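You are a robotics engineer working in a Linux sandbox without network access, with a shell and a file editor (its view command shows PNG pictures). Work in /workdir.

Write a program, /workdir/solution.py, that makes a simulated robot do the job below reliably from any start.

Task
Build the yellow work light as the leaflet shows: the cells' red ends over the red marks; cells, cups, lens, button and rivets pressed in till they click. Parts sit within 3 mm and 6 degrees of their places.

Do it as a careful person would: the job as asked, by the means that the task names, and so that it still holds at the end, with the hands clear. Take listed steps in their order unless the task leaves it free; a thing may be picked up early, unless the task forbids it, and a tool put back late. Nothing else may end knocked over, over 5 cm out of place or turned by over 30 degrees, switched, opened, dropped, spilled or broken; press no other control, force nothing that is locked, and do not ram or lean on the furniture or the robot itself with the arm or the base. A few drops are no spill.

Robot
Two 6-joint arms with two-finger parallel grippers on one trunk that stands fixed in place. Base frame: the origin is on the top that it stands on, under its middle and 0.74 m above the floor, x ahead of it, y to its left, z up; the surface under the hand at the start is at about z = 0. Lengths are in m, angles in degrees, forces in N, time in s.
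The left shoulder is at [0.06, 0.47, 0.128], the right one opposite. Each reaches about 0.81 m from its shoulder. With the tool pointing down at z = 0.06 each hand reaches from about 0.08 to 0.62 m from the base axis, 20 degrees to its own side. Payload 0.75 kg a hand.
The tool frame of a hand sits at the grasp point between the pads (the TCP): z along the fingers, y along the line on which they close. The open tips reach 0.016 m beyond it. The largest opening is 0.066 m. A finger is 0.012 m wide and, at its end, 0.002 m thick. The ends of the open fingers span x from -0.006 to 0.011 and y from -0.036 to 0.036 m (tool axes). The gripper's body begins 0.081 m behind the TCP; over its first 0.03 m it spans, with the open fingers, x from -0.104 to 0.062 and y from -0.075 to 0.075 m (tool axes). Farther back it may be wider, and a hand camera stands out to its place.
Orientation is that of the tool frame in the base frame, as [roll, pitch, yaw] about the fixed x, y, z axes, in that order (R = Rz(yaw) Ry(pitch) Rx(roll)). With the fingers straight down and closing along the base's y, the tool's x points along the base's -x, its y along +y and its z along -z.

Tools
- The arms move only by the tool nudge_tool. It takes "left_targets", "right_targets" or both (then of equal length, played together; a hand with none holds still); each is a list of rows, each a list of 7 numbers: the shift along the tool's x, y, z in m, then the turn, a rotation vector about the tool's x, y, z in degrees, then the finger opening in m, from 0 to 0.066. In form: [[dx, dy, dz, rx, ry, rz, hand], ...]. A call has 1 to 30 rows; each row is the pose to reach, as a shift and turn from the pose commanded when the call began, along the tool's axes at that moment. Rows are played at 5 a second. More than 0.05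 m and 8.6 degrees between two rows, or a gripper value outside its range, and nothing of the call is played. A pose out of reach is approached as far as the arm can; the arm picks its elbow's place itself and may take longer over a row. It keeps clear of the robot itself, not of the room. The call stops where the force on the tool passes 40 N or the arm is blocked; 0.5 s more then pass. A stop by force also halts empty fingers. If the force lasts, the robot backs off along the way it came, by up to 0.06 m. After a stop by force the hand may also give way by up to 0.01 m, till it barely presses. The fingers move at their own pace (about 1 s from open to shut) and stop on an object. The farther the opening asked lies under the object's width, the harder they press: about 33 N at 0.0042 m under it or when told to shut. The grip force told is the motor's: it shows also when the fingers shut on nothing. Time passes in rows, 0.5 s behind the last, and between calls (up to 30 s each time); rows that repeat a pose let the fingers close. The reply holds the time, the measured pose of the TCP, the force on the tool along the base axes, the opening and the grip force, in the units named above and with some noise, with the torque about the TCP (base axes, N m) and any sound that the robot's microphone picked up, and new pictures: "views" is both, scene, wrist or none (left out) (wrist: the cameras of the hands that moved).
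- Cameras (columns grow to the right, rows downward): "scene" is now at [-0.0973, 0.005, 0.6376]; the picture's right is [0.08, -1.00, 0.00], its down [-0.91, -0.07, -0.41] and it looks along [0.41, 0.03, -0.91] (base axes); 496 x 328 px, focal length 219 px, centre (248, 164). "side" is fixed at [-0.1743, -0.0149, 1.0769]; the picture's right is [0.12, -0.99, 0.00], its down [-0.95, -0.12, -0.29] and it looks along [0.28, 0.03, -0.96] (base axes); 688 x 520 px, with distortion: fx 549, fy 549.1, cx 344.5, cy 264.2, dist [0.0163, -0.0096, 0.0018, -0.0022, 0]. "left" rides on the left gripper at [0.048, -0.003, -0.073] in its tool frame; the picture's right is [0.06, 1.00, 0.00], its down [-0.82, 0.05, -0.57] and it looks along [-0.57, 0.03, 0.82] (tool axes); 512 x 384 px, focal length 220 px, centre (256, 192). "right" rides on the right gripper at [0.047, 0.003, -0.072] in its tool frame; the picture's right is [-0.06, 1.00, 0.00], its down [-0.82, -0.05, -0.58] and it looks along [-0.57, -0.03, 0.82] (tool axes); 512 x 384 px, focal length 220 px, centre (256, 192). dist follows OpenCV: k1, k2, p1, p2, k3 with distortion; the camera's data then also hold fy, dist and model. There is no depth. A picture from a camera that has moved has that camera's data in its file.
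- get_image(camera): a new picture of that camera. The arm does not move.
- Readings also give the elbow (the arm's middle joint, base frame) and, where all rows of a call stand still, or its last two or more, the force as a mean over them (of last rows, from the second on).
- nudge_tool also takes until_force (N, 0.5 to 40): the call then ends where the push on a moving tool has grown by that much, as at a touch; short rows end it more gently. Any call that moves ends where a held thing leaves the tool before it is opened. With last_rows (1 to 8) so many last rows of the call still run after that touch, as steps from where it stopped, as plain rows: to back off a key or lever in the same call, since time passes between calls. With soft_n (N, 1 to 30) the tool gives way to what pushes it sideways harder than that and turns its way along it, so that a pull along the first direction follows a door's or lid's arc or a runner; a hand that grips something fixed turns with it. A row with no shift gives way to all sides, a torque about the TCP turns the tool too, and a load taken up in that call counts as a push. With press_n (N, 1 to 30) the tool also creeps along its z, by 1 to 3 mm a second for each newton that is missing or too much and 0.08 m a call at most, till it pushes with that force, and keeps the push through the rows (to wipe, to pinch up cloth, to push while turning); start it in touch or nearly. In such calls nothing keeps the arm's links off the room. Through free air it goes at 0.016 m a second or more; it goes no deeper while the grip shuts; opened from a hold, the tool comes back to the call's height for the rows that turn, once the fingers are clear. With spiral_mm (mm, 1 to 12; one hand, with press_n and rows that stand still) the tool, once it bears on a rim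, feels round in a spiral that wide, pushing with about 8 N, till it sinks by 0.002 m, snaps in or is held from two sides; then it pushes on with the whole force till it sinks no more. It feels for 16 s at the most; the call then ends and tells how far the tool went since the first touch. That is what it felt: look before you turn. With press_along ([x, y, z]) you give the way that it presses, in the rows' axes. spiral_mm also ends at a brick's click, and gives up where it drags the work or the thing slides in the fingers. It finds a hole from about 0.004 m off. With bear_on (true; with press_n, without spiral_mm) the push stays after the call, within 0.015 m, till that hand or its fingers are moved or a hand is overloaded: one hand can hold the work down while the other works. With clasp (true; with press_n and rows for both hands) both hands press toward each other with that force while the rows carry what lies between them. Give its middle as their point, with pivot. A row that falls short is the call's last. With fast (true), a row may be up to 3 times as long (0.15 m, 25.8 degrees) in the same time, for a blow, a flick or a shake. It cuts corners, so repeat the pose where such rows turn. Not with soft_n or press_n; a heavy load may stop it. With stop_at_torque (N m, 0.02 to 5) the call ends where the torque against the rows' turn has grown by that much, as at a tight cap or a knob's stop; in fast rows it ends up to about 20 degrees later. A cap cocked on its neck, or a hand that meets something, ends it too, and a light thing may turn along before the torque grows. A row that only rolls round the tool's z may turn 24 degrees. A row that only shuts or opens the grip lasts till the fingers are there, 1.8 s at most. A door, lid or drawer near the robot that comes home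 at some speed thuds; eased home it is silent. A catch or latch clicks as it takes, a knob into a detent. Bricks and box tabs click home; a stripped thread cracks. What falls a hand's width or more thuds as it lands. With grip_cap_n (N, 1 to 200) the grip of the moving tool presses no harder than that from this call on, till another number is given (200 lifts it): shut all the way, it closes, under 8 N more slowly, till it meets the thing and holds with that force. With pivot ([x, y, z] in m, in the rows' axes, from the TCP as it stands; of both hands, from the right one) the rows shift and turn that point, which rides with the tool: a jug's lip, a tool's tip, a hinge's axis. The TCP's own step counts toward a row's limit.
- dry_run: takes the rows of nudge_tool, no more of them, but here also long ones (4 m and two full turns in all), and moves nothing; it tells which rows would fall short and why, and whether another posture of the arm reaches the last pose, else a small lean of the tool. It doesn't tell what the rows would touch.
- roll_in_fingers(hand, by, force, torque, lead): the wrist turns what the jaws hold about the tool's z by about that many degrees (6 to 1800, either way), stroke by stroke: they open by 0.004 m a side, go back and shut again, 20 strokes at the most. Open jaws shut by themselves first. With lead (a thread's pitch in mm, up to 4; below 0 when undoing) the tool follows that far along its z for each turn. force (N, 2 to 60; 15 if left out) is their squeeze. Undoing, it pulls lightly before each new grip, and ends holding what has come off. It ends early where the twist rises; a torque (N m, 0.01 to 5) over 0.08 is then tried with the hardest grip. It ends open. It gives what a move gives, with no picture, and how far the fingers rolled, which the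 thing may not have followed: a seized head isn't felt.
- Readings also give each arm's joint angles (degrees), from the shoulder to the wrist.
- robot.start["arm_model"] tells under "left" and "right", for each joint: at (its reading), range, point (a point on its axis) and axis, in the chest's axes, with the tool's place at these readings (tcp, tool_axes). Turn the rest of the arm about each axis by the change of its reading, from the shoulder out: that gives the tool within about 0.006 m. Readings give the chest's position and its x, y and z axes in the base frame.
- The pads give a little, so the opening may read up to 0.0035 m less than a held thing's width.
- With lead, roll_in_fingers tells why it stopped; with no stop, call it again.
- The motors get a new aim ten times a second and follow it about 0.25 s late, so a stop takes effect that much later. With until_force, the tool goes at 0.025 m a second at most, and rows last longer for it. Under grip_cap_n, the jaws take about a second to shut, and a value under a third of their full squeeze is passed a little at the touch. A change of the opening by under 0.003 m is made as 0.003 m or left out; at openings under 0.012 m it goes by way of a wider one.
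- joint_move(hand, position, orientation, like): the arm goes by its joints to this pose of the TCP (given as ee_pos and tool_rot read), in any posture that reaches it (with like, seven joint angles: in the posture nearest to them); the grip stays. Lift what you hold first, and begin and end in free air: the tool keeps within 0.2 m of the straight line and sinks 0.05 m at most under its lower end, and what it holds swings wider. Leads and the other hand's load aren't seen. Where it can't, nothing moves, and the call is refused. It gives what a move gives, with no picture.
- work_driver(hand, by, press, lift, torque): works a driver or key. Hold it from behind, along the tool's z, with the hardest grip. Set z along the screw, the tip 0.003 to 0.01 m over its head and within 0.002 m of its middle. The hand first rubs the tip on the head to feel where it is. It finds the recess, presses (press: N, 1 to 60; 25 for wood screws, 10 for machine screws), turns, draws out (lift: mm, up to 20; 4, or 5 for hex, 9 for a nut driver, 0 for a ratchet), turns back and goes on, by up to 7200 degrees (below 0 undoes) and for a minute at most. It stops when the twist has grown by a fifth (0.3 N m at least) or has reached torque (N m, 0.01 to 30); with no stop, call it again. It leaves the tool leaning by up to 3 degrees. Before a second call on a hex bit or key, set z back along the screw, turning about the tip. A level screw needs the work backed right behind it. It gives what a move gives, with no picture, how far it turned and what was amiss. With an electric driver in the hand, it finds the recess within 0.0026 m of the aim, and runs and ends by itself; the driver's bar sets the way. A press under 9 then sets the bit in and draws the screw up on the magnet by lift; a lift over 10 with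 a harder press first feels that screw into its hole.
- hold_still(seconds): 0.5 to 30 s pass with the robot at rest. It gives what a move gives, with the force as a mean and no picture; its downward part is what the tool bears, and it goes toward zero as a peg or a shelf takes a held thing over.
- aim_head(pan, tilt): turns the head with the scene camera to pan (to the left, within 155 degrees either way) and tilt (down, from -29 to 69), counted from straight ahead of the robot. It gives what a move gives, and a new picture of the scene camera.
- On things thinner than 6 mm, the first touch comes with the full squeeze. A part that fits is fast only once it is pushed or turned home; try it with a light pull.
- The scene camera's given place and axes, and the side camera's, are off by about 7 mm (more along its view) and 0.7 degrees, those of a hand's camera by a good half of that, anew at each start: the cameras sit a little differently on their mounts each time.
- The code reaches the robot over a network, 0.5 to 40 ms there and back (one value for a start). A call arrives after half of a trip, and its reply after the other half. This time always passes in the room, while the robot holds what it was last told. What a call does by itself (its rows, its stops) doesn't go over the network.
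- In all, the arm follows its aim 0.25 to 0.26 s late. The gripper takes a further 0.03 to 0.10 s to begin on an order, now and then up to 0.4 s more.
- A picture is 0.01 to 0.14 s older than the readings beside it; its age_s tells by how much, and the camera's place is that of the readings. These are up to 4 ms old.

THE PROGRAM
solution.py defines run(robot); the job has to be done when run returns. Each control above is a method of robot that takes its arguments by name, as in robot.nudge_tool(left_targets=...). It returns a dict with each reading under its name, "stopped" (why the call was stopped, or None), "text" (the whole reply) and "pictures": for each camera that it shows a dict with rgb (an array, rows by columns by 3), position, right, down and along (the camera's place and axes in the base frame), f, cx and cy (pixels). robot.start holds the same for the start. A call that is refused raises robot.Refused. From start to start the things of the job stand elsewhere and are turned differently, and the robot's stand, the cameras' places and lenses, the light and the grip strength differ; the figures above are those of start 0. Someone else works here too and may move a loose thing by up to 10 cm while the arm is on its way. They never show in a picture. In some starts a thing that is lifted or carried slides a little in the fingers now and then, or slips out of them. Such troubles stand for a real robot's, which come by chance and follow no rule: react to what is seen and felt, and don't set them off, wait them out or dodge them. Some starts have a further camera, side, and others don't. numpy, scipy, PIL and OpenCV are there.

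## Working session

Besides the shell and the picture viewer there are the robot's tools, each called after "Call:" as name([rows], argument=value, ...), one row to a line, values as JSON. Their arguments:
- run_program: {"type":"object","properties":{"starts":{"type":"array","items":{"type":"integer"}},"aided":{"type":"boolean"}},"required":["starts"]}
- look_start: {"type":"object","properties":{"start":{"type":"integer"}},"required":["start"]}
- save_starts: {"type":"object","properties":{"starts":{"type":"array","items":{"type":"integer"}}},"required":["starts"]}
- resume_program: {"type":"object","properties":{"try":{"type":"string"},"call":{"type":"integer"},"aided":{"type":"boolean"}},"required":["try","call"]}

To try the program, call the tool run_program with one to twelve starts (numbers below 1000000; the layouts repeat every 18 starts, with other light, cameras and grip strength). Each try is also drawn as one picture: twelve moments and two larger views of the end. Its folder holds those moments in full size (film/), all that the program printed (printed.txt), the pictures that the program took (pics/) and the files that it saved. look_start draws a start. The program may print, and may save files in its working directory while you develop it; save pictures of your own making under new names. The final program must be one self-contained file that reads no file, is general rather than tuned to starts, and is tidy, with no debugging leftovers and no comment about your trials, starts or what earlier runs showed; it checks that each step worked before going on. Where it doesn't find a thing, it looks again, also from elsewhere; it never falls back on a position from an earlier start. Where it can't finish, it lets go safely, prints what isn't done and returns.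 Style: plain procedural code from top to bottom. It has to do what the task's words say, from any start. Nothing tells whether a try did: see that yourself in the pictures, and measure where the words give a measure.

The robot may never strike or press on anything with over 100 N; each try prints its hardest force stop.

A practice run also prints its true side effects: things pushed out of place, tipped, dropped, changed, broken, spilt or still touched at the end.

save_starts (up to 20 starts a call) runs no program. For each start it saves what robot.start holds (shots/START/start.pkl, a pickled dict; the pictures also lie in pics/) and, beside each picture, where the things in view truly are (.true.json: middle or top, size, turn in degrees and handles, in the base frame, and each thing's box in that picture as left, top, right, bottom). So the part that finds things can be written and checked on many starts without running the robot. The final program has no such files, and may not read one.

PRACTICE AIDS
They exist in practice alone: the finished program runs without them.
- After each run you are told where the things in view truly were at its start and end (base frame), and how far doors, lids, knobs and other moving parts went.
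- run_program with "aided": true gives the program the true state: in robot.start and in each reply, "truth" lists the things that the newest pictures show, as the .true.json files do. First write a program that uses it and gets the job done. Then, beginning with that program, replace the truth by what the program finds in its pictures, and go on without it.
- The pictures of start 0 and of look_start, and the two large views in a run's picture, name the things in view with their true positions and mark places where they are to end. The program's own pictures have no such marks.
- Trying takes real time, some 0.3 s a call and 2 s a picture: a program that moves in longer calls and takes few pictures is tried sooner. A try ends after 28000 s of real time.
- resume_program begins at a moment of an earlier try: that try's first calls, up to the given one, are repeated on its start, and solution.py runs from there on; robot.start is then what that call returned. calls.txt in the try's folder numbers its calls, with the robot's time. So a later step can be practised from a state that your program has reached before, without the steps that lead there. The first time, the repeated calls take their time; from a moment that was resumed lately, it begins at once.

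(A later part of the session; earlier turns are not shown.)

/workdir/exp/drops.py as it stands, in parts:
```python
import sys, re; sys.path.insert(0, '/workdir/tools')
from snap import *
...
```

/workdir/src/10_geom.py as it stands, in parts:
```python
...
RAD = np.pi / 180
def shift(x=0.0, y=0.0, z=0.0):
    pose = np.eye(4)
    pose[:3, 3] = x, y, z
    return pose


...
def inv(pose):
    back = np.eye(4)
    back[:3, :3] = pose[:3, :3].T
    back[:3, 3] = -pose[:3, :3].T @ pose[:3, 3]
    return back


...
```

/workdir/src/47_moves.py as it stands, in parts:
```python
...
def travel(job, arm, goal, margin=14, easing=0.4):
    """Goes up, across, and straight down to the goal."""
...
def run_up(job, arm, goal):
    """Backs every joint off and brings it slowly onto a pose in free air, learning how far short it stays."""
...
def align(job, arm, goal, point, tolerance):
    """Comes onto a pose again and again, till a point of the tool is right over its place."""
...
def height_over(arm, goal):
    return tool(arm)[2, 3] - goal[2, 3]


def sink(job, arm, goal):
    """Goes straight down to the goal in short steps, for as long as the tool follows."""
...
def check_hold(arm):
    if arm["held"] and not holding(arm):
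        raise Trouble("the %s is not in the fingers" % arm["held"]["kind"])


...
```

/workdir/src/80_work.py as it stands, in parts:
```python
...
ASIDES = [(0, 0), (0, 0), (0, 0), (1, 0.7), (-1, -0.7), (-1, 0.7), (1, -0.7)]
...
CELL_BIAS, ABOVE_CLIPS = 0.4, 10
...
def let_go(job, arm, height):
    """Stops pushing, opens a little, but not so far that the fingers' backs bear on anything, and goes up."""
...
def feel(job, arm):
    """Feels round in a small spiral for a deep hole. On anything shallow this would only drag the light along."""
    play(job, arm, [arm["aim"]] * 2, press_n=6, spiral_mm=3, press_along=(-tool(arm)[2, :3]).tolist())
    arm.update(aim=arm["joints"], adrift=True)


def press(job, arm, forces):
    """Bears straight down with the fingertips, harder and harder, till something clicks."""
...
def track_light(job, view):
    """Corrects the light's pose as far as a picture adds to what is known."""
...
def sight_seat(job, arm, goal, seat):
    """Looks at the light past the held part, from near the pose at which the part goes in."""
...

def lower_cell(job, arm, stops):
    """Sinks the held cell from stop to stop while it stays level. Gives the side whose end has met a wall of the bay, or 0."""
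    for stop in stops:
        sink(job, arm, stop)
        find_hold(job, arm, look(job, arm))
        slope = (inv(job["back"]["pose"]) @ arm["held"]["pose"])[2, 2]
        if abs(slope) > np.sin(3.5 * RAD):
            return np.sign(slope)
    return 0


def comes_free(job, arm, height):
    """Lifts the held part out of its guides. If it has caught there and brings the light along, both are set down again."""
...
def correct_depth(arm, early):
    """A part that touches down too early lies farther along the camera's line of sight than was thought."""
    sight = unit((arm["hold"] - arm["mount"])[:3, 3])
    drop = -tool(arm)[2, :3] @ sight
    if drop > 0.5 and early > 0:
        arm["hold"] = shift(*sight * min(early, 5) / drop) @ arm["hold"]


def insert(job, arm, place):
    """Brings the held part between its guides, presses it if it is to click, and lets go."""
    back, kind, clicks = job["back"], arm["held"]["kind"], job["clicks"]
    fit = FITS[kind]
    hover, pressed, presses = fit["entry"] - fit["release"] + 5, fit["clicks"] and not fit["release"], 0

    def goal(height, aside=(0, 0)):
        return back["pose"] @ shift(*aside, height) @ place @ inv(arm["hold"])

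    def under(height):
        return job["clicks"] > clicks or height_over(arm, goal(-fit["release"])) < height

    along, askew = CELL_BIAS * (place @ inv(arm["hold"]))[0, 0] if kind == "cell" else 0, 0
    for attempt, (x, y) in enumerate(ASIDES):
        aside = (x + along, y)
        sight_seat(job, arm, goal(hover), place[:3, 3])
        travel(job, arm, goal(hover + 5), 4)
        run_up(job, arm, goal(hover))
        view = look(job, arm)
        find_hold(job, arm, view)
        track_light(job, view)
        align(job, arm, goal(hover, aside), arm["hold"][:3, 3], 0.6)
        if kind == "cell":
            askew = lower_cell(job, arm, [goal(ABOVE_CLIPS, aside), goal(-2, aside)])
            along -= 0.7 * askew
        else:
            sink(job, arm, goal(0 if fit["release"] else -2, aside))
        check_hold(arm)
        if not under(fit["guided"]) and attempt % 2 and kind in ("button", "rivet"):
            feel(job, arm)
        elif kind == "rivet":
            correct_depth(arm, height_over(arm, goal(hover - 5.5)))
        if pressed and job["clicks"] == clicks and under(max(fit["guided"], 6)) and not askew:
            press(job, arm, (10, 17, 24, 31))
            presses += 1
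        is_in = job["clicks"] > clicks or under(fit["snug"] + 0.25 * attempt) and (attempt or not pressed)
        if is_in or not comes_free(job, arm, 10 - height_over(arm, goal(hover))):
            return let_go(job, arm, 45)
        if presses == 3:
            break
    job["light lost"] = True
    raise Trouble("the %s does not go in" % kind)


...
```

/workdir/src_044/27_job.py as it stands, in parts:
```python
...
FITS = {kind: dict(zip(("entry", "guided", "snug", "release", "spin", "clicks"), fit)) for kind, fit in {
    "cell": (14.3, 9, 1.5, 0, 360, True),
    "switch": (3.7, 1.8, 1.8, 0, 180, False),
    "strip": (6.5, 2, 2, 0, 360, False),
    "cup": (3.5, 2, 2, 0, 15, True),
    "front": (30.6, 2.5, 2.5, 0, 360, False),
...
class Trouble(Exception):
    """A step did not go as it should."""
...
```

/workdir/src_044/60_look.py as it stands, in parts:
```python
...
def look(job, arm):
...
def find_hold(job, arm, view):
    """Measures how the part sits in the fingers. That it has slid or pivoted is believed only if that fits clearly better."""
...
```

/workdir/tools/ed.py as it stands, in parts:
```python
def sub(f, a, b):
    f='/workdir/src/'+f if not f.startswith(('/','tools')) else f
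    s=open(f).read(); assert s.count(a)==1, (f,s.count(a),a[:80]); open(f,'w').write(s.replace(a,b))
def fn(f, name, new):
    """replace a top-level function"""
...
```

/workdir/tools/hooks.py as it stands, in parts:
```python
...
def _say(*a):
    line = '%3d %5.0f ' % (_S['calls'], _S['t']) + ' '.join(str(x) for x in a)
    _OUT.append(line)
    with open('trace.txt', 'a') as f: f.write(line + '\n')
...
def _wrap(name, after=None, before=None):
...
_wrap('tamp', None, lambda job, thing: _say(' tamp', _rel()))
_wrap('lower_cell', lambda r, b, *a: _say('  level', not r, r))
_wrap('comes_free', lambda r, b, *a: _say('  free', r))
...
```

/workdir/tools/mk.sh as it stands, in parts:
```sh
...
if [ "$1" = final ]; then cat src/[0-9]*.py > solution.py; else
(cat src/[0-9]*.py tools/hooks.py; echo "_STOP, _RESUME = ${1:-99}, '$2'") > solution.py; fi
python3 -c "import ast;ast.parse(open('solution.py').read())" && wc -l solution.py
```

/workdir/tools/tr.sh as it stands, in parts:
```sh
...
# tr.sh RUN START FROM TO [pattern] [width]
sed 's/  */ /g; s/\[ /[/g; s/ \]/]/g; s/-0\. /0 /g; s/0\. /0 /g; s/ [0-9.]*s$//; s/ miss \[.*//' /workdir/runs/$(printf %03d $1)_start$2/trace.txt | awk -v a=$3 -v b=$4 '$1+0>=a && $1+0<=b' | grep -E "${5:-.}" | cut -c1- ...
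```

```bash
cd /workdir; cat > /tmp/e2.py <<'E'
import sys; sys.path.insert(0,'/workdir/tools')
from ed import *
fn('80_work.py','lower_cell','''
def slant(job, arm):
    """Toward which end of the light the held cell has pivoted up: 1 or -1, and 0 if it is level."""
    find_hold(job, arm, look(job, arm))
    slope = (inv(job["back"]["pose"]) @ arm["held"]["pose"])[2, 2]
    return np.sign(slope) * (abs(slope) > np.sin(3.5 * RAD))
''')
fn('80_work.py','insert','''
def insert(job, arm, place):
    """Brings the held part between its guides, presses it if it is to click, and lets go.

    A cell that pivots on an end wall is offered again farther from that wall. One that pivots
    with one end in its clip is left there, to be pressed home with the fingertips.
    """
    back, kind, clicks = job["back"], arm["held"]["kind"], job["clicks"]
    fit = FITS[kind]
    hover, pressed, presses = fit["entry"] - fit["release"] + 5, fit["clicks"] and not fit["release"], 0

    def goal(height, aside=(0, 0)):
        return back["pose"] @ shift(*aside, height) @ place @ inv(arm["hold"])

    def under(height):
        return job["clicks"] > clicks or height_over(arm, goal(-fit["release"])) < height

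    along, on_wall = CELL_BIAS * (place @ inv(arm["hold"]))[0, 0] * (kind == "cell"), 0
    for attempt, (x, y) in enumerate(ASIDES):
        aside = (x + along, y)
        sight_seat(job, arm, goal(hover), place[:3, 3])
        travel(job, arm, goal(hover + 5), 4)
        run_up(job, arm, goal(hover))
        view = look(job, arm)
        find_hold(job, arm, view)
        track_light(job, view)
        align(job, arm, goal(hover, aside), arm["hold"][:3, 3], 0.6)
        bottom = goal(0 if fit["release"] else -2, aside)
        if kind == "cell":
            sink(job, arm, goal(ABOVE_CLIPS, aside))
            on_wall = slant(job, arm)
            along -= 0.7 * on_wall
        if not on_wall:
            sink(job, arm, bottom)
            if kind == "cell" and job["clicks"] == clicks and slant(job, arm):
                return let_go(job, arm, 45)
        check_hold(arm)
        if not under(fit["guided"]) and attempt % 2 and kind in ("button", "rivet"):
            feel(job, arm)
        elif kind == "rivet":
            correct_depth(arm, height_over(arm, goal(hover - 5.5)))
        if pressed and job["clicks"] == clicks and under(max(fit["guided"], 6)) and not on_wall:
            press(job, arm, (10, 17, 24, 31))
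            presses += 1
        is_in = job["clicks"] > clicks or under(fit["snug"] + 0.25 * attempt) and (attempt or not pressed)
        if is_in or not comes_free(job, arm, 10 - height_over(arm, goal(hover))):
            return let_go(job, arm, 45)
        if presses == 3:
            break
    job["light lost"] = True
    raise Trouble("the %s does not go in" % kind)
''')
sub('tools/hooks.py',"_wrap('lower_cell', lambda r, b, *a: _say('  level', not r, r))","_wrap('slant', lambda r, b, *a: _say('  level', not r, r))")
E
python3 /tmp/e2.py; tools/mk.sh; cat > tools/sum.sh <<'E'
#!/bin/bash
# sum.sh RUN: the unusual events of each try
for d in /workdir/runs/$(printf %03d $1)_start*; do
echo "${d##*start} L$(( ${d##*start} % 18 )): $(awk '/STEP/{k=$5} /free True/{a[k]++} /free False/{printf "CAUGHT-%s@%s ",k,$1} /level False/{printf "slant@%s ",$1} / tamp /{if(k!="rivet")printf "tamp-%s@%s ",k,$1} /thud/{printf "thud-%s@%s ",k,$1} /TROUBLE/{printf "T-%s@%s ",k,$1} /CRASH/{printf "CRASH "} END{for(x in a)printf "re-%s:%d ",x,a[x]}' $d/trace.txt | cut -c1-260)"
done
E
chmod +x tools/sum.sh
```

```text
2282 solution.py
```

Call:
run_program(starts=[9351,9369,9360,9361,9362,9363,9364,9365,9366,9367,9368,9370], aided=true)

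```text
start 9351: the program ran to its end; ended at 1145 s after 652 calls; force stops 0; side effects: none; picture: runs/050_start9351/film.png
truly, at the start (base frame, m): work light back middle [0.186, -0.089, 0.022], turned -84.0 degrees; switch board middle [0.022, 0.125, 0.012], turned 158.0 degrees; lamp strip middle [0.121, -0.301, 0.006], turned -152.0 degrees; work light front middle [0.316, -0.476, 0.017], turned 143.0 degrees; lithium cell middle [0.352, 0.326, 0.009], turned 54.0 degrees; lithium cell middle [0.06, 0.221, 0.009], turned 139.0 degrees; beam cup middle [0.335, -0.043, 0.008], turned -149.0 degrees; beam cup middle [0.295, -0.16, 0.008], turned -145.0 degrees; beam cup middle [0.064, -0.188, 0.008], turned 73.0 degrees; beam cup middle [0.491, -0.34, 0.008], turned -77.0 degrees; bar lens middle [0.39, 0.084, 0.006], turned -81.0 degrees; rubber button middle [0.283, -0.085, 0.009], turned 137.0 degrees; push rivet middle [0.252, 0.017, 0.006], turned 47.0 degrees; push rivet middle [0.352, -0.128, 0.006], turned 130.0 degrees; push rivet middle [0.101, -0.034, 0.006], turned 10.0 degrees; push rivet middle [0.281, 0.058, 0.006], turned 21.0 degrees
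truly, at the end (base frame, m): work light back middle [0.188, -0.089, 0.022], turned -85.0 degrees; switch board middle [0.195, -0.162, 0.034], turned -85.0 degrees; lamp strip middle [0.186, -0.072, 0.025], turned -84.0 degrees; work light front middle [0.188, -0.089, 0.031], turned -85.0 degrees; lithium cell middle [0.189, -0.103, 0.014], turned -85.0 degrees; lithium cell middle [0.182, -0.03, 0.013], turned -85.0 degrees; beam cup middle [0.191, -0.123, 0.036], turned 82.0 degrees; beam cup middle [0.185, -0.055, 0.036], turned -108.0 degrees; beam cup middle [0.181, -0.021, 0.036], turned 79.0 degrees; beam cup middle [0.188, -0.089, 0.036], turned 5.0 degrees; bar lens middle [0.186, -0.072, 0.051], turned -85.0 degrees; rubber button middle [0.195, -0.162, 0.049], turned -7.0 degrees; push rivet middle [0.216, -0.183, 0.046], turned 65.0 degrees; push rivet middle [0.178, -0.186, 0.046], turned -36.0 degrees; push rivet middle [0.16, 0.005, 0.046], turned 167.0 degrees; push rivet middle [0.198, 0.008, 0.046], turned 22.0 degrees
The work light is built.
651  1145 END cpu 59

start 9369: the program ran to its end; ended at 1118 s after 627 calls; force stops 0; side effects: none; picture: runs/050_start9369/film.png
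truly, at the start (base frame, m): work light back middle [0.186, -0.089, 0.022], turned -84.0 degrees; switch board middle [0.022, 0.125, 0.012], turned 158.0 degrees; lamp strip middle [0.121, -0.301, 0.006], turned -152.0 degrees; work light front middle [0.316, -0.476, 0.017], turned 143.0 degrees; lithium cell middle [0.352, 0.326, 0.009], turned 54.0 degrees; lithium cell middle [0.06, 0.221, 0.009], turned 139.0 degrees; beam cup middle [0.335, -0.043, 0.008], turned -149.0 degrees; beam cup middle [0.295, -0.16, 0.008], turned -145.0 degrees; beam cup middle [0.064, -0.188, 0.008], turned 73.0 degrees; beam cup middle [0.491, -0.34, 0.008], turned -77.0 degrees; bar lens middle [0.39, 0.084, 0.006], turned -81.0 degrees; rubber button middle [0.283, -0.085, 0.009], turned 138.0 degrees; push rivet middle [0.252, 0.017, 0.006], turned 47.0 degrees; push rivet middle [0.352, -0.128, 0.006], turned 130.0 degrees; push rivet middle [0.101, -0.034, 0.006], turned 10.0 degrees; push rivet middle [0.281, 0.058, 0.006], turned 21.0 degrees
truly, at the end (base frame, m): work light back middle [0.187, -0.091, 0.022], turned -84.0 degrees; switch board middle [0.195, -0.164, 0.034], turned -84.0 degrees; lamp strip middle [0.186, -0.073, 0.025], turned -84.0 degrees; work light front middle [0.188, -0.091, 0.031], turned -84.0 degrees; lithium cell middle [0.189, -0.105, 0.014], turned -84.0 degrees; lithium cell middle [0.181, -0.032, 0.013], turned -84.0 degrees; beam cup middle [0.191, -0.124, 0.036], turned 82.0 degrees; beam cup middle [0.184, -0.056, 0.036], turned -108.0 degrees; beam cup middle [0.181, -0.023, 0.036], turned 80.0 degrees; beam cup middle [0.188, -0.09, 0.036], turned 5.0 degrees; bar lens middle [0.186, -0.074, 0.051], turned -84.0 degrees; rubber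 button middle [0.195, -0.164, 0.049], turned -6.0 degrees; push rivet middle [0.216, -0.184, 0.046], turned 43.0 degrees; push rivet middle [0.197, 0.007, 0.046], turned 24.0 degrees; push rivet middle [0.159, 0.003, 0.046], turned 81.0 degrees; push rivet middle [0.178, -0.188, 0.046], turned -112.0 degrees
The work light is built.
626  1118 END cpu 52

start 9360: the program ran to its end; ended at 1070 s after 689 calls; force stops 0; side effects: none; picture: runs/050_start9360/film.png
truly, at the start (base frame, m): work light back middle [0.325, -0.036, 0.022], turned -90.0 degrees; switch board middle [0.17, 0.152, 0.012], turned -168.0 degrees; lamp strip middle [0.297, -0.383, 0.006], turned 84.0 degrees; work light front middle [0.378, -0.296, 0.017], turned -93.0 degrees; lithium cell middle [0.161, 0.041, 0.009], turned -40.0 degrees; lithium cell middle [0.086, 0.139, 0.009], turned 151.0 degrees; beam cup middle [0.428, -0.112, 0.008], turned -114.0 degrees; beam cup middle [0.475, -0.358, 0.008], turned -175.0 degrees; beam cup middle [0.193, -0.353, 0.008], turned 179.0 degrees; beam cup middle [0.051, -0.259, 0.008], turned -10.0 degrees; bar lens middle [0.432, 0.115, 0.006], turned 61.0 degrees; rubber button middle [0.384, 0.225, 0.009], turned 130.0 degrees; push rivet middle [0.086, 0.344, 0.006], turned 54.0 degrees; push rivet middle [0.336, 0.332, 0.006], turned -4.0 degrees; push rivet middle [0.316, 0.141, 0.006], turned -115.0 degrees; push rivet middle [0.328, 0.151, 0.006], turned 24.0 degrees
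truly, at the end (base frame, m): work light back middle [0.248, -0.037, 0.022], turned 14.0 degrees; switch board middle [0.32, -0.019, 0.034], turned -166.0 degrees; lamp strip middle [0.232, -0.042, 0.025], turned 14.0 degrees; work light front middle [0.248, -0.037, 0.031], turned 14.0 degrees; lithium cell middle [0.262, -0.034, 0.013], turned 14.0 degrees; lithium cell middle [0.191, -0.052, 0.013], turned 14.0 degrees; beam cup middle [0.281, -0.029, 0.036], turned -159.0 degrees; beam cup middle [0.248, -0.037, 0.036], turned -161.0 degrees; beam cup middle [0.182, -0.054, 0.036], turned -28.0 degrees; beam cup middle [0.215, -0.046, 0.036], turned 65.0 degrees; bar lens middle [0.232, -0.041, 0.051], turned -166.0 degrees; rubber button middle [0.32, -0.019, 0.049], turned -172.0 degrees; push rivet middle [0.16, -0.079, 0.046], turned -139.0 degrees; push rivet middle [0.151, -0.042, 0.046], turned 120.0 degrees; push rivet middle [0.346, -0.032, 0.046], turned -57.0 degrees; push rivet middle [0.337, 0.005, 0.046], turned 62.0 degrees
The work light is built.
613  1070 END cpu 46

start 9361: the program ran to its end; ended at 1112 s after 713 calls; force stops 0; side effects: none; picture: runs/050_start9361/film.png
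truly, at the start (base frame, m): work light back middle [0.362, -0.215, 0.022], turned -103.0 degrees; switch board middle [0.493, -0.003, 0.012], turned -18.0 degrees; lamp strip middle [0.363, -0.432, 0.006], turned 1.0 degrees; work light front middle [0.48, -0.214, 0.017], turned -91.0 degrees; lithium cell middle [0.312, 0.254, 0.009], turned 157.0 degrees; lithium cell middle [0.552, 0.255, 0.009], turned 30.0 degrees; beam cup middle [0.187, -0.103, 0.008], turned -22.0 degrees; beam cup middle [0.384, -0.052, 0.008], turned -5.0 degrees; beam cup middle [0.219, -0.388, 0.008], turned 120.0 degrees; beam cup middle [0.118, -0.204, 0.008], turned -44.0 degrees; bar lens middle [0.493, 0.143, 0.006], turned -94.0 degrees; rubber button middle [0.468, -0.062, 0.009], turned 13.0 degrees; push rivet middle [0.246, 0.22, 0.006], turned -169.0 degrees; push rivet middle [0.257, 0.148, 0.012], turned 16.0 degrees; push rivet middle [0.368, 0.059, 0.006], turned -150.0 degrees; push rivet middle [0.423, 0.247, 0.006], turned -113.0 degrees
truly, at the end (base frame, m): work light back middle [0.172, 0.06, 0.022], turned -90.0 degrees; switch board middle [0.171, -0.015, 0.034], turned -91.0 degrees; lamp strip middle [0.171, 0.077, 0.025], turned -91.0 degrees; work light front middle [0.172, 0.059, 0.031], turned -91.0 degrees; lithium cell middle [0.172, 0.119, 0.013], turned -91.0 degrees; lithium cell middle [0.172, 0.046, 0.013], turned -90.0 degrees; beam cup middle [0.171, 0.06, 0.036], turned -22.0 degrees; beam cup middle [0.171, 0.026, 0.036], turned -127.0 degrees; beam cup middle [0.172, 0.128, 0.036], turned -90.0 degrees; beam cup middle [0.172, 0.094, 0.036], turned -45.0 degrees; bar lens middle [0.172, 0.076, 0.051], turned -91.0 degrees; rubber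 button middle [0.171, -0.015, 0.049], turned 26.0 degrees; push rivet middle [0.153, 0.156, 0.046], turned 87.0 degrees; push rivet middle [0.191, 0.155, 0.046], turned 88.0 degrees; push rivet middle [0.19, -0.037, 0.046], turned 14.0 degrees; push rivet middle [0.152, -0.036, 0.046], turned 61.0 degrees
The work light is built.
621  1112 END cpu 56

start 9362: the program ran to its end; ended at 1396 s after 823 calls; force stops 0; side effects: none; picture: runs/050_start9362/film.png
truly, at the start (base frame, m): work light back middle [0.316, 0.074, 0.022], turned 87.0 degrees; switch board middle [0.395, 0.318, 0.012], turned -108.0 degrees; lamp strip middle [0.189, -0.087, 0.006], turned -92.0 degrees; work light front middle [0.507, -0.199, 0.017], turned 32.0 degrees; lithium cell middle [0.176, 0.31, 0.009], turned -67.0 degrees; lithium cell middle [0.327, 0.242, 0.009], turned -50.0 degrees; beam cup middle [0.166, 0.043, 0.008], turned -5.0 degrees; beam cup middle [0.243, 0.16, 0.008], turned 149.0 degrees; beam cup middle [0.409, -0.005, 0.008], turned 141.0 degrees; beam cup middle [0.304, -0.132, 0.008], turned 138.0 degrees; bar lens middle [0.472, 0.166, 0.006], turned -82.0 degrees; rubber button middle [0.383, 0.15, 0.009], turned 132.0 degrees; push rivet middle [0.456, 0.31, 0.006], turned 67.0 degrees; push rivet middle [0.387, 0.429, 0.006], turned 43.0 degrees; push rivet middle [0.398, 0.372, 0.006], turned 24.0 degrees; parts stand middle [0.298, 0.41, 0.011], turned -90.0 degrees
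truly, at the end (base frame, m): work light back middle [0.247, 0.039, 0.022], turned 166.0 degrees; switch board middle [0.175, 0.056, 0.034], turned 166.0 degrees; lamp strip middle [0.263, 0.035, 0.025], turned 166.0 degrees; work light front middle [0.248, 0.038, 0.031], turned 167.0 degrees; lithium cell middle [0.305, 0.025, 0.013], turned 166.0 degrees; lithium cell middle [0.234, 0.042, 0.013], turned 166.0 degrees; beam cup middle [0.313, 0.023, 0.036], turned 56.0 degrees; beam cup middle [0.28, 0.031, 0.036], turned -178.0 degrees; beam cup middle [0.214, 0.047, 0.036], turned -97.0 degrees; beam cup middle [0.247, 0.039, 0.036], turned -145.0 degrees; bar lens middle [0.264, 0.034, 0.051], turned -14.0 degrees; rubber button middle [0.175, 0.056, 0.049], turned -17.0 degrees; push rivet middle [0.159, 0.08, 0.046], turned 136.0 degrees; push rivet middle [0.15, 0.043, 0.046], turned 142.0 degrees; push rivet middle [0.345, 0.034, 0.046], turned 36.0 degrees; push rivet middle [0.336, -0.003, 0.046], turned -59.0 degrees
Trying again: the back has moved
Trying again: the lens does not go in
The work light is built.
794  1396 END cpu 94

start 9363: the program ran to its end; ended at 1247 s after 699 calls; force stops 0; side effects: none; picture: runs/050_start9363/film.png
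truly, at the start (base frame, m): work light back middle [0.244, 0.138, 0.022], turned 4.0 degrees; switch board middle [0.471, 0.184, 0.012], turned 139.0 degrees; lamp strip middle [0.132, -0.164, 0.006], turned 141.0 degrees; work light front middle [0.372, -0.312, 0.017], turned -95.0 degrees; lithium cell middle [0.36, 0.509, 0.009], turned 9.0 degrees; lithium cell middle [0.293, 0.389, 0.012], turned 163.0 degrees; beam cup middle [0.394, 0.007, 0.008], turned 61.0 degrees; beam cup middle [0.398, 0.099, 0.008], turned 42.0 degrees; beam cup middle [0.282, -0.092, 0.008], turned -140.0 degrees; beam cup middle [0.317, -0.019, 0.008], turned -71.0 degrees; bar lens middle [0.472, -0.084, 0.006], turned -104.0 degrees; rubber button middle [0.255, 0.023, 0.009], turned 75.0 degrees; push rivet middle [0.295, 0.046, 0.006], turned -160.0 degrees; push rivet middle [0.476, 0.233, 0.006], turned 58.0 degrees; push rivet middle [0.486, 0.091, 0.006], turned -10.0 degrees; push rivet middle [0.336, 0.231, 0.006], turned 41.0 degrees
truly, at the end (base frame, m): work light back middle [0.231, -0.034, 0.022], turned 16.0 degrees; switch board middle [0.303, -0.014, 0.034], turned -164.0 degrees; lamp strip middle [0.215, -0.039, 0.025], turned 16.0 degrees; work light front middle [0.232, -0.034, 0.031], turned 16.0 degrees; lithium cell middle [0.245, -0.031, 0.013], turned 16.0 degrees; lithium cell middle [0.175, -0.051, 0.013], turned 16.0 degrees; beam cup middle [0.264, -0.024, 0.036], turned 32.0 degrees; beam cup middle [0.232, -0.034, 0.036], turned 73.0 degrees; beam cup middle [0.199, -0.043, 0.036], turned -19.0 degrees; beam cup middle [0.166, -0.053, 0.036], turned 82.0 degrees; bar lens middle [0.216, -0.039, 0.051], turned 16.0 degrees; rubber button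 middle [0.303, -0.014, 0.049], turned -15.0 degrees; push rivet middle [0.329, -0.026, 0.046], turned 46.0 degrees; push rivet middle [0.134, -0.043, 0.046], turned 123.0 degrees; push rivet middle [0.318, 0.011, 0.046], turned -74.0 degrees; push rivet middle [0.145, -0.079, 0.046], turned -166.0 degrees
The work light is built.
699  1247 END cpu 63

start 9364: the program ran to its end; ended at 1087 s after 760 calls; force stops 0; side effects: none; picture: runs/050_start9364/film.png
truly, at the start (base frame, m): work light back middle [0.272, 0.086, 0.022], turned -89.0 degrees; switch board middle [0.201, 0.191, 0.012], turned 70.0 degrees; lamp strip middle [0.154, -0.246, 0.006], turned -163.0 degrees; work light front middle [0.39, -0.155, 0.017], turned 104.0 degrees; lithium cell middle [0.403, 0.228, 0.009], turned -175.0 degrees; lithium cell middle [0.396, 0.48, 0.009], turned -28.0 degrees; beam cup middle [0.355, 0.146, 0.008], turned -16.0 degrees; beam cup middle [0.301, -0.098, 0.008], turned -68.0 degrees; beam cup middle [0.116, 0.076, 0.008], turned 122.0 degrees; beam cup middle [0.305, -0.348, 0.008], turned -168.0 degrees; bar lens middle [0.409, 0.075, 0.006], turned -89.0 degrees; rubber button middle [0.217, 0.434, 0.009], turned -98.0 degrees; push rivet middle [0.198, 0.237, 0.006], turned 60.0 degrees; push rivet middle [0.428, 0.429, 0.006], turned -29.0 degrees; push rivet middle [0.2, 0.077, 0.006], turned -121.0 degrees; push rivet middle [0.102, 0.274, 0.006], turned -154.0 degrees
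truly, at the end (base frame, m): work light back middle [0.249, -0.028, 0.022], turned -166.0 degrees; switch board middle [0.178, -0.046, 0.034], turned 15.0 degrees; lamp strip middle [0.266, -0.023, 0.025], turned -165.0 degrees; work light front middle [0.249, -0.028, 0.031], turned -165.0 degrees; lithium cell middle [0.235, -0.031, 0.013], turned -165.0 degrees; lithium cell middle [0.306, -0.013, 0.013], turned -166.0 degrees; beam cup middle [0.216, -0.036, 0.036], turned -123.0 degrees; beam cup middle [0.249, -0.027, 0.036], turned -99.0 degrees; beam cup middle [0.282, -0.019, 0.036], turned 63.0 degrees; beam cup middle [0.315, -0.01, 0.036], turned 176.0 degrees; bar lens middle [0.266, -0.024, 0.051], turned 15.0 degrees; rubber button middle [0.178, -0.046, 0.049], turned 112.0 degrees; push rivet middle [0.347, -0.022, 0.046], turned 71.0 degrees; push rivet middle [0.151, -0.033, 0.046], turned 74.0 degrees; push rivet middle [0.161, -0.07, 0.046], turned 67.0 degrees; push rivet middle [0.337, 0.015, 0.046], turned 60.0 degrees
The work light is built.
633  1088 END cpu 48

start 9365: the program ran to its end; ended at 1070 s after 662 calls; force stops 0; side effects: none; picture: runs/050_start9365/film.png
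truly, at the start (base frame, m): work light back middle [0.293, 0.061, 0.022], turned -94.0 degrees; switch board middle [0.197, 0.463, 0.012], turned -99.0 degrees; lamp strip middle [0.147, 0.064, 0.006], turned -96.0 degrees; work light front middle [0.389, -0.186, 0.017], turned -103.0 degrees; lithium cell middle [0.208, 0.153, 0.009], turned -89.0 degrees; lithium cell middle [0.377, 0.212, 0.009], turned -35.0 degrees; beam cup middle [0.182, -0.161, 0.008], turned -24.0 degrees; beam cup middle [0.518, -0.264, 0.008], turned -129.0 degrees; beam cup middle [0.208, -0.295, 0.008], turned 109.0 degrees; beam cup middle [0.283, -0.097, 0.008], turned -121.0 degrees; bar lens middle [0.4, 0.021, 0.006], turned 54.0 degrees; rubber button middle [0.474, 0.35, 0.009], turned 174.0 degrees; push rivet middle [0.085, 0.093, 0.006], turned 127.0 degrees; push rivet middle [0.423, 0.142, 0.006], turned -15.0 degrees; push rivet middle [0.441, 0.21, 0.006], turned -60.0 degrees; push rivet middle [0.121, 0.277, 0.006], turned -104.0 degrees
truly, at the end (base frame, m): work light back middle [0.238, -0.027, 0.022], turned -150.0 degrees; switch board middle [0.173, -0.065, 0.034], turned 30.0 degrees; lamp strip middle [0.252, -0.018, 0.025], turned -150.0 degrees; work light front middle [0.238, -0.027, 0.031], turned -150.0 degrees; lithium cell middle [0.289, 0.002, 0.013], turned -150.0 degrees; lithium cell middle [0.225, -0.034, 0.013], turned -149.0 degrees; beam cup middle [0.267, -0.009, 0.036], turned -54.0 degrees; beam cup middle [0.208, -0.044, 0.036], turned 173.0 degrees; beam cup middle [0.296, 0.008, 0.036], turned 64.0 degrees; beam cup middle [0.238, -0.027, 0.036], turned -136.0 degrees; bar lens middle [0.252, -0.019, 0.051], turned -150.0 degrees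; rubber button middle [0.173, -0.065, 0.049], turned 40.0 degrees; push rivet middle [0.33, 0.005, 0.046], turned 22.0 degrees; push rivet middle [0.164, -0.092, 0.046], turned 71.0 degrees; push rivet middle [0.145, -0.059, 0.046], turned 60.0 degrees; push rivet middle [0.311, 0.038, 0.046], turned 31.0 degrees
The work light is built.
616  1070 END cpu 48

start 9366: the program ran to its end; ended at 1362 s after 821 calls; force stops 1, the hardest at 43 N; side effects: none; picture: runs/050_start9366/film.png
truly, at the start (base frame, m): work light back middle [0.309, 0.009, 0.022], turned -50.0 degrees; switch board middle [0.474, 0.373, 0.012], turned 173.0 degrees; lamp strip middle [0.288, -0.254, 0.006], turned 149.0 degrees; work light front middle [0.485, -0.17, 0.017], turned 94.0 degrees; lithium cell middle [0.248, 0.436, 0.009], turned 168.0 degrees; lithium cell middle [0.136, 0.139, 0.009], turned 26.0 degrees; beam cup middle [0.392, -0.163, 0.008], turned -89.0 degrees; beam cup middle [0.134, -0.027, 0.008], turned 122.0 degrees; beam cup middle [0.401, -0.242, 0.008], turned -171.0 degrees; beam cup middle [0.448, -0.348, 0.008], turned 142.0 degrees; bar lens middle [0.473, 0.036, 0.006], turned 69.0 degrees; rubber button middle [0.289, 0.516, 0.009], turned 12.0 degrees; push rivet middle [0.448, 0.261, 0.006], turned 45.0 degrees; push rivet middle [0.49, 0.26, 0.006], turned 21.0 degrees; push rivet middle [0.459, 0.188, 0.006], turned 98.0 degrees; push rivet middle [0.329, 0.32, 0.012], turned 121.0 degrees
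truly, at the end (base frame, m): work light back middle [0.232, 0.038, 0.022], turned -15.0 degrees; switch board middle [0.304, 0.02, 0.034], turned 165.0 degrees; lamp strip middle [0.216, 0.043, 0.025], turned -15.0 degrees; work light front middle [0.232, 0.039, 0.031], turned -15.0 degrees; lithium cell middle [0.175, 0.053, 0.013], turned -15.0 degrees; lithium cell middle [0.246, 0.035, 0.013], turned -15.0 degrees; beam cup middle [0.265, 0.03, 0.036], turned -135.0 degrees; beam cup middle [0.232, 0.038, 0.036], turned 152.0 degrees; beam cup middle [0.199, 0.047, 0.036], turned -51.0 degrees; beam cup middle [0.166, 0.056, 0.036], turned -67.0 degrees; bar lens middle [0.216, 0.043, 0.051], turned -15.0 degrees; rubber button middle [0.304, 0.02, 0.049], turned -19.0 degrees; push rivet middle [0.144, 0.081, 0.046], turned 131.0 degrees; push rivet middle [0.32, -0.004, 0.046], turned 15.0 degrees; push rivet middle [0.33, 0.032, 0.046], turned 43.0 degrees; push rivet middle [0.135, 0.044, 0.046], turned 135.0 degrees
Trying again: stopped in row 3 (left hand): the held thing left the tool; the commanded pose is now the measured one
The work light is built.
773  1362 END cpu 53

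start 9367: the program ran to its end; ended at 1112 s after 804 calls; force stops 0; side effects: none; picture: runs/050_start9367/film.png
truly, at the start (base frame, m): work light back middle [0.271, 0.1, 0.022], turned -79.0 degrees; switch board middle [0.214, 0.513, 0.012], turned -101.0 degrees; lamp strip middle [0.193, -0.239, 0.006], turned 79.0 degrees; work light front middle [0.337, -0.293, 0.017], turned -95.0 degrees; lithium cell middle [0.363, 0.368, 0.009], turned -86.0 degrees; lithium cell middle [0.123, 0.084, 0.009], turned 57.0 degrees; beam cup middle [0.143, -0.076, 0.008], turned 143.0 degrees; beam cup middle [0.18, 0.048, 0.008], turned 86.0 degrees; beam cup middle [0.193, 0.098, 0.008], turned 91.0 degrees; beam cup middle [0.241, -0.046, 0.008], turned -95.0 degrees; bar lens middle [0.434, 0.161, 0.006], turned 76.0 degrees; rubber button middle [0.052, 0.285, 0.009], turned -69.0 degrees; push rivet middle [0.317, 0.242, 0.006], turned 23.0 degrees; push rivet middle [0.218, 0.397, 0.012], turned -3.0 degrees; push rivet middle [0.123, 0.023, 0.006], turned 157.0 degrees; push rivet middle [0.413, 0.265, 0.006], turned 64.0 degrees
truly, at the end (base frame, m): work light back middle [0.273, 0.099, 0.022], turned -79.0 degrees; switch board middle [0.288, 0.026, 0.034], turned -79.0 degrees; lamp strip middle [0.27, 0.116, 0.025], turned -79.0 degrees; work light front middle [0.273, 0.099, 0.031], turned -79.0 degrees; lithium cell middle [0.262, 0.157, 0.013], turned -79.0 degrees; lithium cell middle [0.276, 0.085, 0.013], turned -79.0 degrees; beam cup middle [0.267, 0.132, 0.036], turned -55.0 degrees; beam cup middle [0.273, 0.099, 0.036], turned 97.0 degrees; beam cup middle [0.26, 0.166, 0.036], turned -107.0 degrees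; beam cup middle [0.28, 0.066, 0.036], turned -99.0 degrees; bar lens middle [0.27, 0.116, 0.051], turned 101.0 degrees; rubber button middle [0.288, 0.026, 0.049], turned -60.0 degrees; push rivet middle [0.273, 0.197, 0.046], turned 104.0 degrees; push rivet middle [0.236, 0.19, 0.046], turned 110.0 degrees; push rivet middle [0.31, 0.009, 0.046], turned 60.0 degrees; push rivet middle [0.273, 0.001, 0.046], turned -170.0 degrees
Trying again: the strip has moved
The work light is built.
629  1112 END cpu 53

start 9368: the program ran to its end; ended at 1245 s after 835 calls; force stops 0; side effects: none; picture: runs/050_start9368/film.png
truly, at the start (base frame, m): work light back middle [0.336, -0.081, 0.022], turned -104.0 degrees; switch board middle [0.436, -0.148, 0.012], turned -9.0 degrees; lamp strip middle [0.318, -0.482, 0.006], turned -7.0 degrees; work light front middle [0.494, -0.32, 0.017], turned -85.0 degrees; lithium cell middle [0.425, 0.046, 0.009], turned 74.0 degrees; lithium cell middle [0.41, 0.189, 0.009], turned -106.0 degrees; beam cup middle [0.485, 0.003, 0.008], turned -22.0 degrees; beam cup middle [0.119, -0.19, 0.008], turned -67.0 degrees; beam cup middle [0.291, -0.312, 0.008], turned 47.0 degrees; beam cup middle [0.215, -0.204, 0.008], turned -113.0 degrees; bar lens middle [0.506, -0.123, 0.006], turned 95.0 degrees; rubber button middle [0.221, 0.365, 0.009], turned 136.0 degrees; push rivet middle [0.178, 0.252, 0.006], turned 168.0 degrees; push rivet middle [0.246, -0.123, 0.006], turned 135.0 degrees; push rivet middle [0.212, -0.011, 0.006], turned 151.0 degrees; push rivet middle [0.136, 0.229, 0.006], turned 52.0 degrees
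truly, at the end (base frame, m): work light back middle [0.252, -0.038, 0.022], turned 13.0 degrees; switch board middle [0.324, -0.022, 0.034], turned 13.0 degrees; lamp strip middle [0.236, -0.042, 0.025], turned 13.0 degrees; work light front middle [0.252, -0.039, 0.031], turned 13.0 degrees; lithium cell middle [0.265, -0.035, 0.013], turned 13.0 degrees; lithium cell middle [0.194, -0.052, 0.013], turned 13.0 degrees; beam cup middle [0.285, -0.03, 0.036], turned -41.0 degrees; beam cup middle [0.219, -0.046, 0.036], turned 35.0 degrees; beam cup middle [0.186, -0.054, 0.036], turned -151.0 degrees; beam cup middle [0.252, -0.038, 0.036], turned -131.0 degrees; bar lens middle [0.235, -0.043, 0.051], turned -167.0 degrees; rubber button middle [0.324, -0.022, 0.049], turned 179.0 degrees; push rivet middle [0.154, -0.042, 0.046], turned -128.0 degrees; push rivet middle [0.341, 0.002, 0.046], turned 144.0 degrees; push rivet middle [0.163, -0.079, 0.046], turned -13.0 degrees; push rivet middle [0.35, -0.035, 0.046], turned 19.0 degrees
The work light is built.
711  1245 END cpu 53

start 9370: the program ran to its end; ended at 1081 s after 630 calls; force stops 0; side effects: none; picture: runs/050_start9370/film.png
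truly, at the start (base frame, m): work light back middle [0.335, -0.045, 0.022], turned -93.0 degrees; switch board middle [0.464, 0.26, 0.012], turned -71.0 degrees; lamp strip middle [0.268, -0.268, 0.006], turned -167.0 degrees; work light front middle [0.443, -0.384, 0.017], turned 81.0 degrees; lithium cell middle [0.154, 0.342, 0.009], turned 174.0 degrees; lithium cell middle [0.199, -0.001, 0.009], turned -108.0 degrees; beam cup middle [0.265, -0.13, 0.008], turned -53.0 degrees; beam cup middle [0.402, -0.175, 0.008], turned 106.0 degrees; beam cup middle [0.562, -0.339, 0.008], turned -62.0 degrees; beam cup middle [0.312, -0.394, 0.008], turned -140.0 degrees; bar lens middle [0.407, 0.089, 0.006], turned 85.0 degrees; rubber button middle [0.373, 0.191, 0.009], turned -77.0 degrees; push rivet middle [0.157, 0.062, 0.006], turned -137.0 degrees; push rivet middle [0.178, 0.16, 0.006], turned 166.0 degrees; push rivet middle [0.302, -0.189, 0.006], turned -135.0 degrees; push rivet middle [0.188, -0.173, 0.006], turned 143.0 degrees
truly, at the end (base frame, m): work light back middle [0.24, -0.037, 0.022], turned 13.0 degrees; switch board middle [0.312, -0.02, 0.034], turned 13.0 degrees; lamp strip middle [0.223, -0.041, 0.025], turned 13.0 degrees; work light front middle [0.24, -0.038, 0.031], turned 13.0 degrees; lithium cell middle [0.253, -0.034, 0.013], turned 13.0 degrees; lithium cell middle [0.182, -0.051, 0.013], turned 13.0 degrees; beam cup middle [0.206, -0.045, 0.036], turned 66.0 degrees; beam cup middle [0.24, -0.038, 0.036], turned 105.0 degrees; beam cup middle [0.273, -0.03, 0.036], turned -34.0 degrees; beam cup middle [0.173, -0.053, 0.036], turned 39.0 degrees; bar lens middle [0.224, -0.041, 0.051], turned 13.0 degrees; rubber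 button middle [0.312, -0.02, 0.049], turned -19.0 degrees; push rivet middle [0.329, 0.003, 0.046], turned 162.0 degrees; push rivet middle [0.142, -0.04, 0.046], turned -120.0 degrees; push rivet middle [0.338, -0.034, 0.046], turned -50.0 degrees; push rivet middle [0.151, -0.077, 0.046], turned -114.0 degrees
The work light is built.
614  1081 END cpu 46
```

```bash
cd /workdir; cp -r src src_050; tools/sum.sh 50; echo; grep -n -B6 -A6 -E "stopped" runs/050_start9366/trace.txt | sed 's/  */ /g' | cut -c1-190 | head -50
```

```text
9351 L9: tamp-cup@243 re-cup:1 re-rivet:2 
9360 L0: re-rivet:1 
9361 L1: re-rivet:1 
9362 L2: T-@53 T-lens@438 tamp-lens@502 re-lens:4 re-rivet:3 
9363 L3: re-lens:1 re-rivet:2 
9364 L4: tamp-lens@398 re-lens:1 re-rivet:1 
9365 L5: re-switch:1 re-lens:1 
9366 L6: T-cell@86 CAUGHT-strip@202 tamp-lens@466 tamp-lens@536 re-lens:2 re-cup:1 
9367 L7: T-strip@137 re-rivet:2 
9368 L8: tamp-lens@426 re-lens:1 re-rivet:3 
9369 L9: tamp-lens@361 re-lens:1 re-rivet:2 
9370 L10: re-lens:1 re-rivet:2 

36- 76 163 inspect cell True
37- 76 163 plan cell cost 2.9 left open 29 tool [ 255.7 435.1 19. -180. 0.1 167.6] -> [176. 53.7 23. 180. 0. -14.9] 0.2s
38- 79 171 fit cell r9 s0.87 n92 step [-0.5 0.1 0.3 -0.6 -0. -0. ] at [251.9 435.8 0.5 168.2] 0.0s
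39- 79 171 align 0 from [-0.2 0.4 0.5 0.1 -0.3 -0.6] to [-0.2 0.4 0.5 0.1 -0.3 -0.6] trim [ 3 37 -11 -11 -4 11]
40- 84 178 sink 0.2,-0.2,18.8/5 0.4,0.1,13.3/6 0.9,0.1,7.7/6 1.2,-0.1,1.2/6 0.8,-0.0,-0.5/5 miss [ 0.8 -0. -0.5 -0.2 0.2 -0.1]
41- 85 179 grip 16.9 33.5
42: 86 180 TEXT stopped in row 3 (left hand): the held thing left the tool; the commanded pose is now the measured one
43: 86 180 TROUBLE Trying again: stopped in row 3 (left hand): the held thing left the tool; the commanded pose is now the measured one
44- 89 185 STEP 0 cell
45- 91 187 reset left [ 8 5 -3 -11 -1 12]
46- 93 191 fit cell r28 s0.90 n76 step [-0.2 -2.2 -1.8 0.2 0.1 -0. ] at [253.8 437.7 0.2 168.2] 0.2s
47- 93 191 inspect cell True
48- 93 191 plan cell cost 5.9 left open 29 tool [257.2 436.9 19.2 180. 0.1 168.2] -> [176. 53.7 23. 180. 0. -14.9] 0.2s
49- 96 199 fit cell r9 s0.88 n94 step [-0.4 -0.4 0.1 -0.4 0. -0. ] at [253.7 438.1 0.5 168.6] 0.0s
--
285-463 819 open 42.0 got 42.0 moved [ 0.1 0.2 -0.1]
286-466 822 track [ 0.8 1.5 0.2 -0.1 0. -0.1]
287-466 822 tamp back [0.232, 0.039, 0.022] -15.0 | cup[33.2 -0.4 36. ] y-120 t0; cup[-1. -0.3 36. ] y166 t0; cup[-34.2 0.2 36. ] y-36 t0; cup[-68.2 -0.7 36. ] y-53 t0; lens[-20.4 -1.3 53. ]
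288-468 828 fit back r10 s0.92 n477 step [-0.4 -0. 0.2 -0.3 -0. 0.2] at [235.2 38.2 -0.6 -14.8] 0.1s
289-470 833 align 1 from [-1.4 -0.5 -4.6 -0.6 -0. 0.1] to [-0.4 -0.4 0.1 0.3 0. -0.1] trim [-14 -9 -45 7 30 -18]
290-472 836 sink -0.1,-1.6,15.7/-1 0.6,0.4,15.8/11 miss [ 0.6 0.4 15.8 -0. -0.3 -0.2]
291:477 841 TEXT stopped in row 3 (right hand): the force on the tool passed its limit at 43 N (the readings are from after the stop); the commanded pose is now the measured one
292-478 842 press 0.0,-0.0,-0.4/19 -0.0,-0.0,-0.5/20 -0.0,-0.0,-0.5/22 -0.0,-0.1,-0.5/26 1.6,-0.0,-0.1/2 0.5,0.3,0.5/-5
293-480 846 STEP 9 lens
294-482 847 reset right [ -1 -31 -1 1 2 -1]
295-485 857 fit lens r28 s0.96 n136 step [-3.4 -1.2 -0.4 -0.7 -0.6 -0.4] at [220. 42.7 45.2 165.1] 0.1s
296-485 857 inspect lens True
297-485 857 plan lens cost 8.5 left open 47 tool [186.7 51.1 67.3 178.8 -0.5 165.1] -> [252.4 33.8 65.8 179.9 0.2 -14.8] 0.6s
```

```bash
cd /workdir; awk '/STEP 9 lens/{p=1} /STEP 10/{p=0} p' runs/050_start9362/trace.txt | sed 's/  */ /g; s/\[ /[/g; s/ \]/]/g; s/-0\. /0 /g; s/0\. /0 /g; s/ [0-9.]*s$//; s/ miss \[.*//' | grep -E "plan|sink|hold|press|TROUBLE|DONE|TEXT|track|free" | cut -c1-150 | head -70
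```

```text
379 665 plan lens cost 5.4 left open 47 tool [467. 202.1 20.8 -180 0 98.2] -> [229.6 44.8 66.4 179.9 -0.1 165.8]
385 677 sink -0.6,-0.1,8.0/4 -0.4,0.5,1.3/4 -0.0,0.3,-0.0/4
388 680 hold True step [-0.9 0.6 2.5 0.2 -0.7 0.1] open 35.1
393 690 hold True step [-1. -0.5 -2.9 -0.2 1.8 -0.2] open 35.1
393 690 track [0 -0.2 -1. 0 -0.2 -0.]
398 699 sink -0.1,0.5,5.2/6 0.6,-1.1,4.4/13 0.7,-1.3,4.3/14
403 704 press -0.0,-0.0,0.0/15 -0.0,-0.0,0.0/21 -0.0,-0.0,-0.1/22 -0.0,0.0,-0.2/28 -0.0,0.0,0.8/2
405 706 free True
410 715 hold True step [0 -0.1 -0.1 -0.1 -0.1 0.] open 35.1
410 715 track [0.1 -0.4 -0.5 0 0 -0.]
415 724 sink -0.2,0.1,5.0/5 0.2,-0.8,4.0/14 0.4,-1.1,3.9/16
420 729 press -0.0,-0.0,-0.1/16 -0.0,-0.0,-0.1/20 -0.1,0.1,-0.2/23 -0.1,-0.0,-0.3/32 0.3,0.2,0.9/-0
422 731 free True
427 740 hold True step [0 0 -0.1 -0.1 0 -0.] open 35.1
427 740 track [0.1 -0.5 -0.7 0.1 0.1 -0.1]
431 748 sink 0.4,-0.3,5.2/6 0.8,-1.5,4.5/12
436 753 press 0.0,-0.1,-0.2/15 0.0,-0.1,-0.3/18 0.0,0.0,-0.4/21 0.0,0.0,-0.5/31 -0.0,0.6,0.6/-2
438 755 free True
438 755 TROUBLE Trying again: the lens does not go in
440 760 hold True step [1. 0 0.3 0 -0.5 -0.1] open 35.1
444 766 sink -0.8,0.4,4.9/3 -0.1,-0.1,1.8/9 0.0,-0.1,1.8/11
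453 781 plan lens cost 6.6 left open 47 tool [476.6 134.1 20.6 180 0 -81.7] -> [298. 28.2 65.4 -179.9 0.3 -14.1]
461 796 sink -0.4,0.9,8.3/4 0.1,0.4,2.2/5 -0.4,0.6,-0.3/4
464 800 hold True step [-0.9 -0.1 -0.1 0 0.3 -0.] open 35.1
471 817 hold True step [-1.1 0.7 2.4 0.3 -0.7 0.2] open 35.1
471 817 track [-0.4 -0.1 -0.1 0 0.1 0.1]
476 826 sink -0.1,-0.2,4.1/4 0.3,-0.6,2.2/11 0.3,-0.8,1.9/13
481 832 press 0.0,0.0,-0.2/14 -0.0,0.1,-0.8/17 -0.0,0.1,-0.9/21 -0.1,0.1,-1.0/31 -0.3,0.4,0.2/2
483 833 free True
488 842 hold True step [0.7 0 -0.3 0 -1.6 -0.1] open 35.1
488 842 track [-0.2 0.3 -0.4 0 0 0.3]
492 849 sink 0.1,0.0,4.4/4 0.1,-0.3,1.7/7 0.2,-0.6,1.5/11
497 854 press -0.0,-0.0,-0.2/15 -0.2,0.1,-0.9/18 -0.2,0.1,-0.9/22 -0.3,0.1,-0.9/24 -0.0,0.1,0.1/1
502 860 track [-0.6 -0.4 0.1 0.1 0 -0.]
508 872 sink 0.1,0.1,17.4/11 0.2,-0.1,17.3/16
511 875 TEXT heard: snap
512 876 press -0.2,-0.0,0.0/16 -0.1,0.0,-0.1/22 -0.1,0.5,-1.3/29 -0.1,0.8,-1.1/-1
514 879 DONE lens by hand [0.5 0.8 -0.4] back [0.247, 0.04, 0.022] 166.0 | cup[-66.9 -0.2 36.] y-110 t0; cup[-33. 0 36.] y15 t0; cup[35.2 -0.5 36.] y9
```

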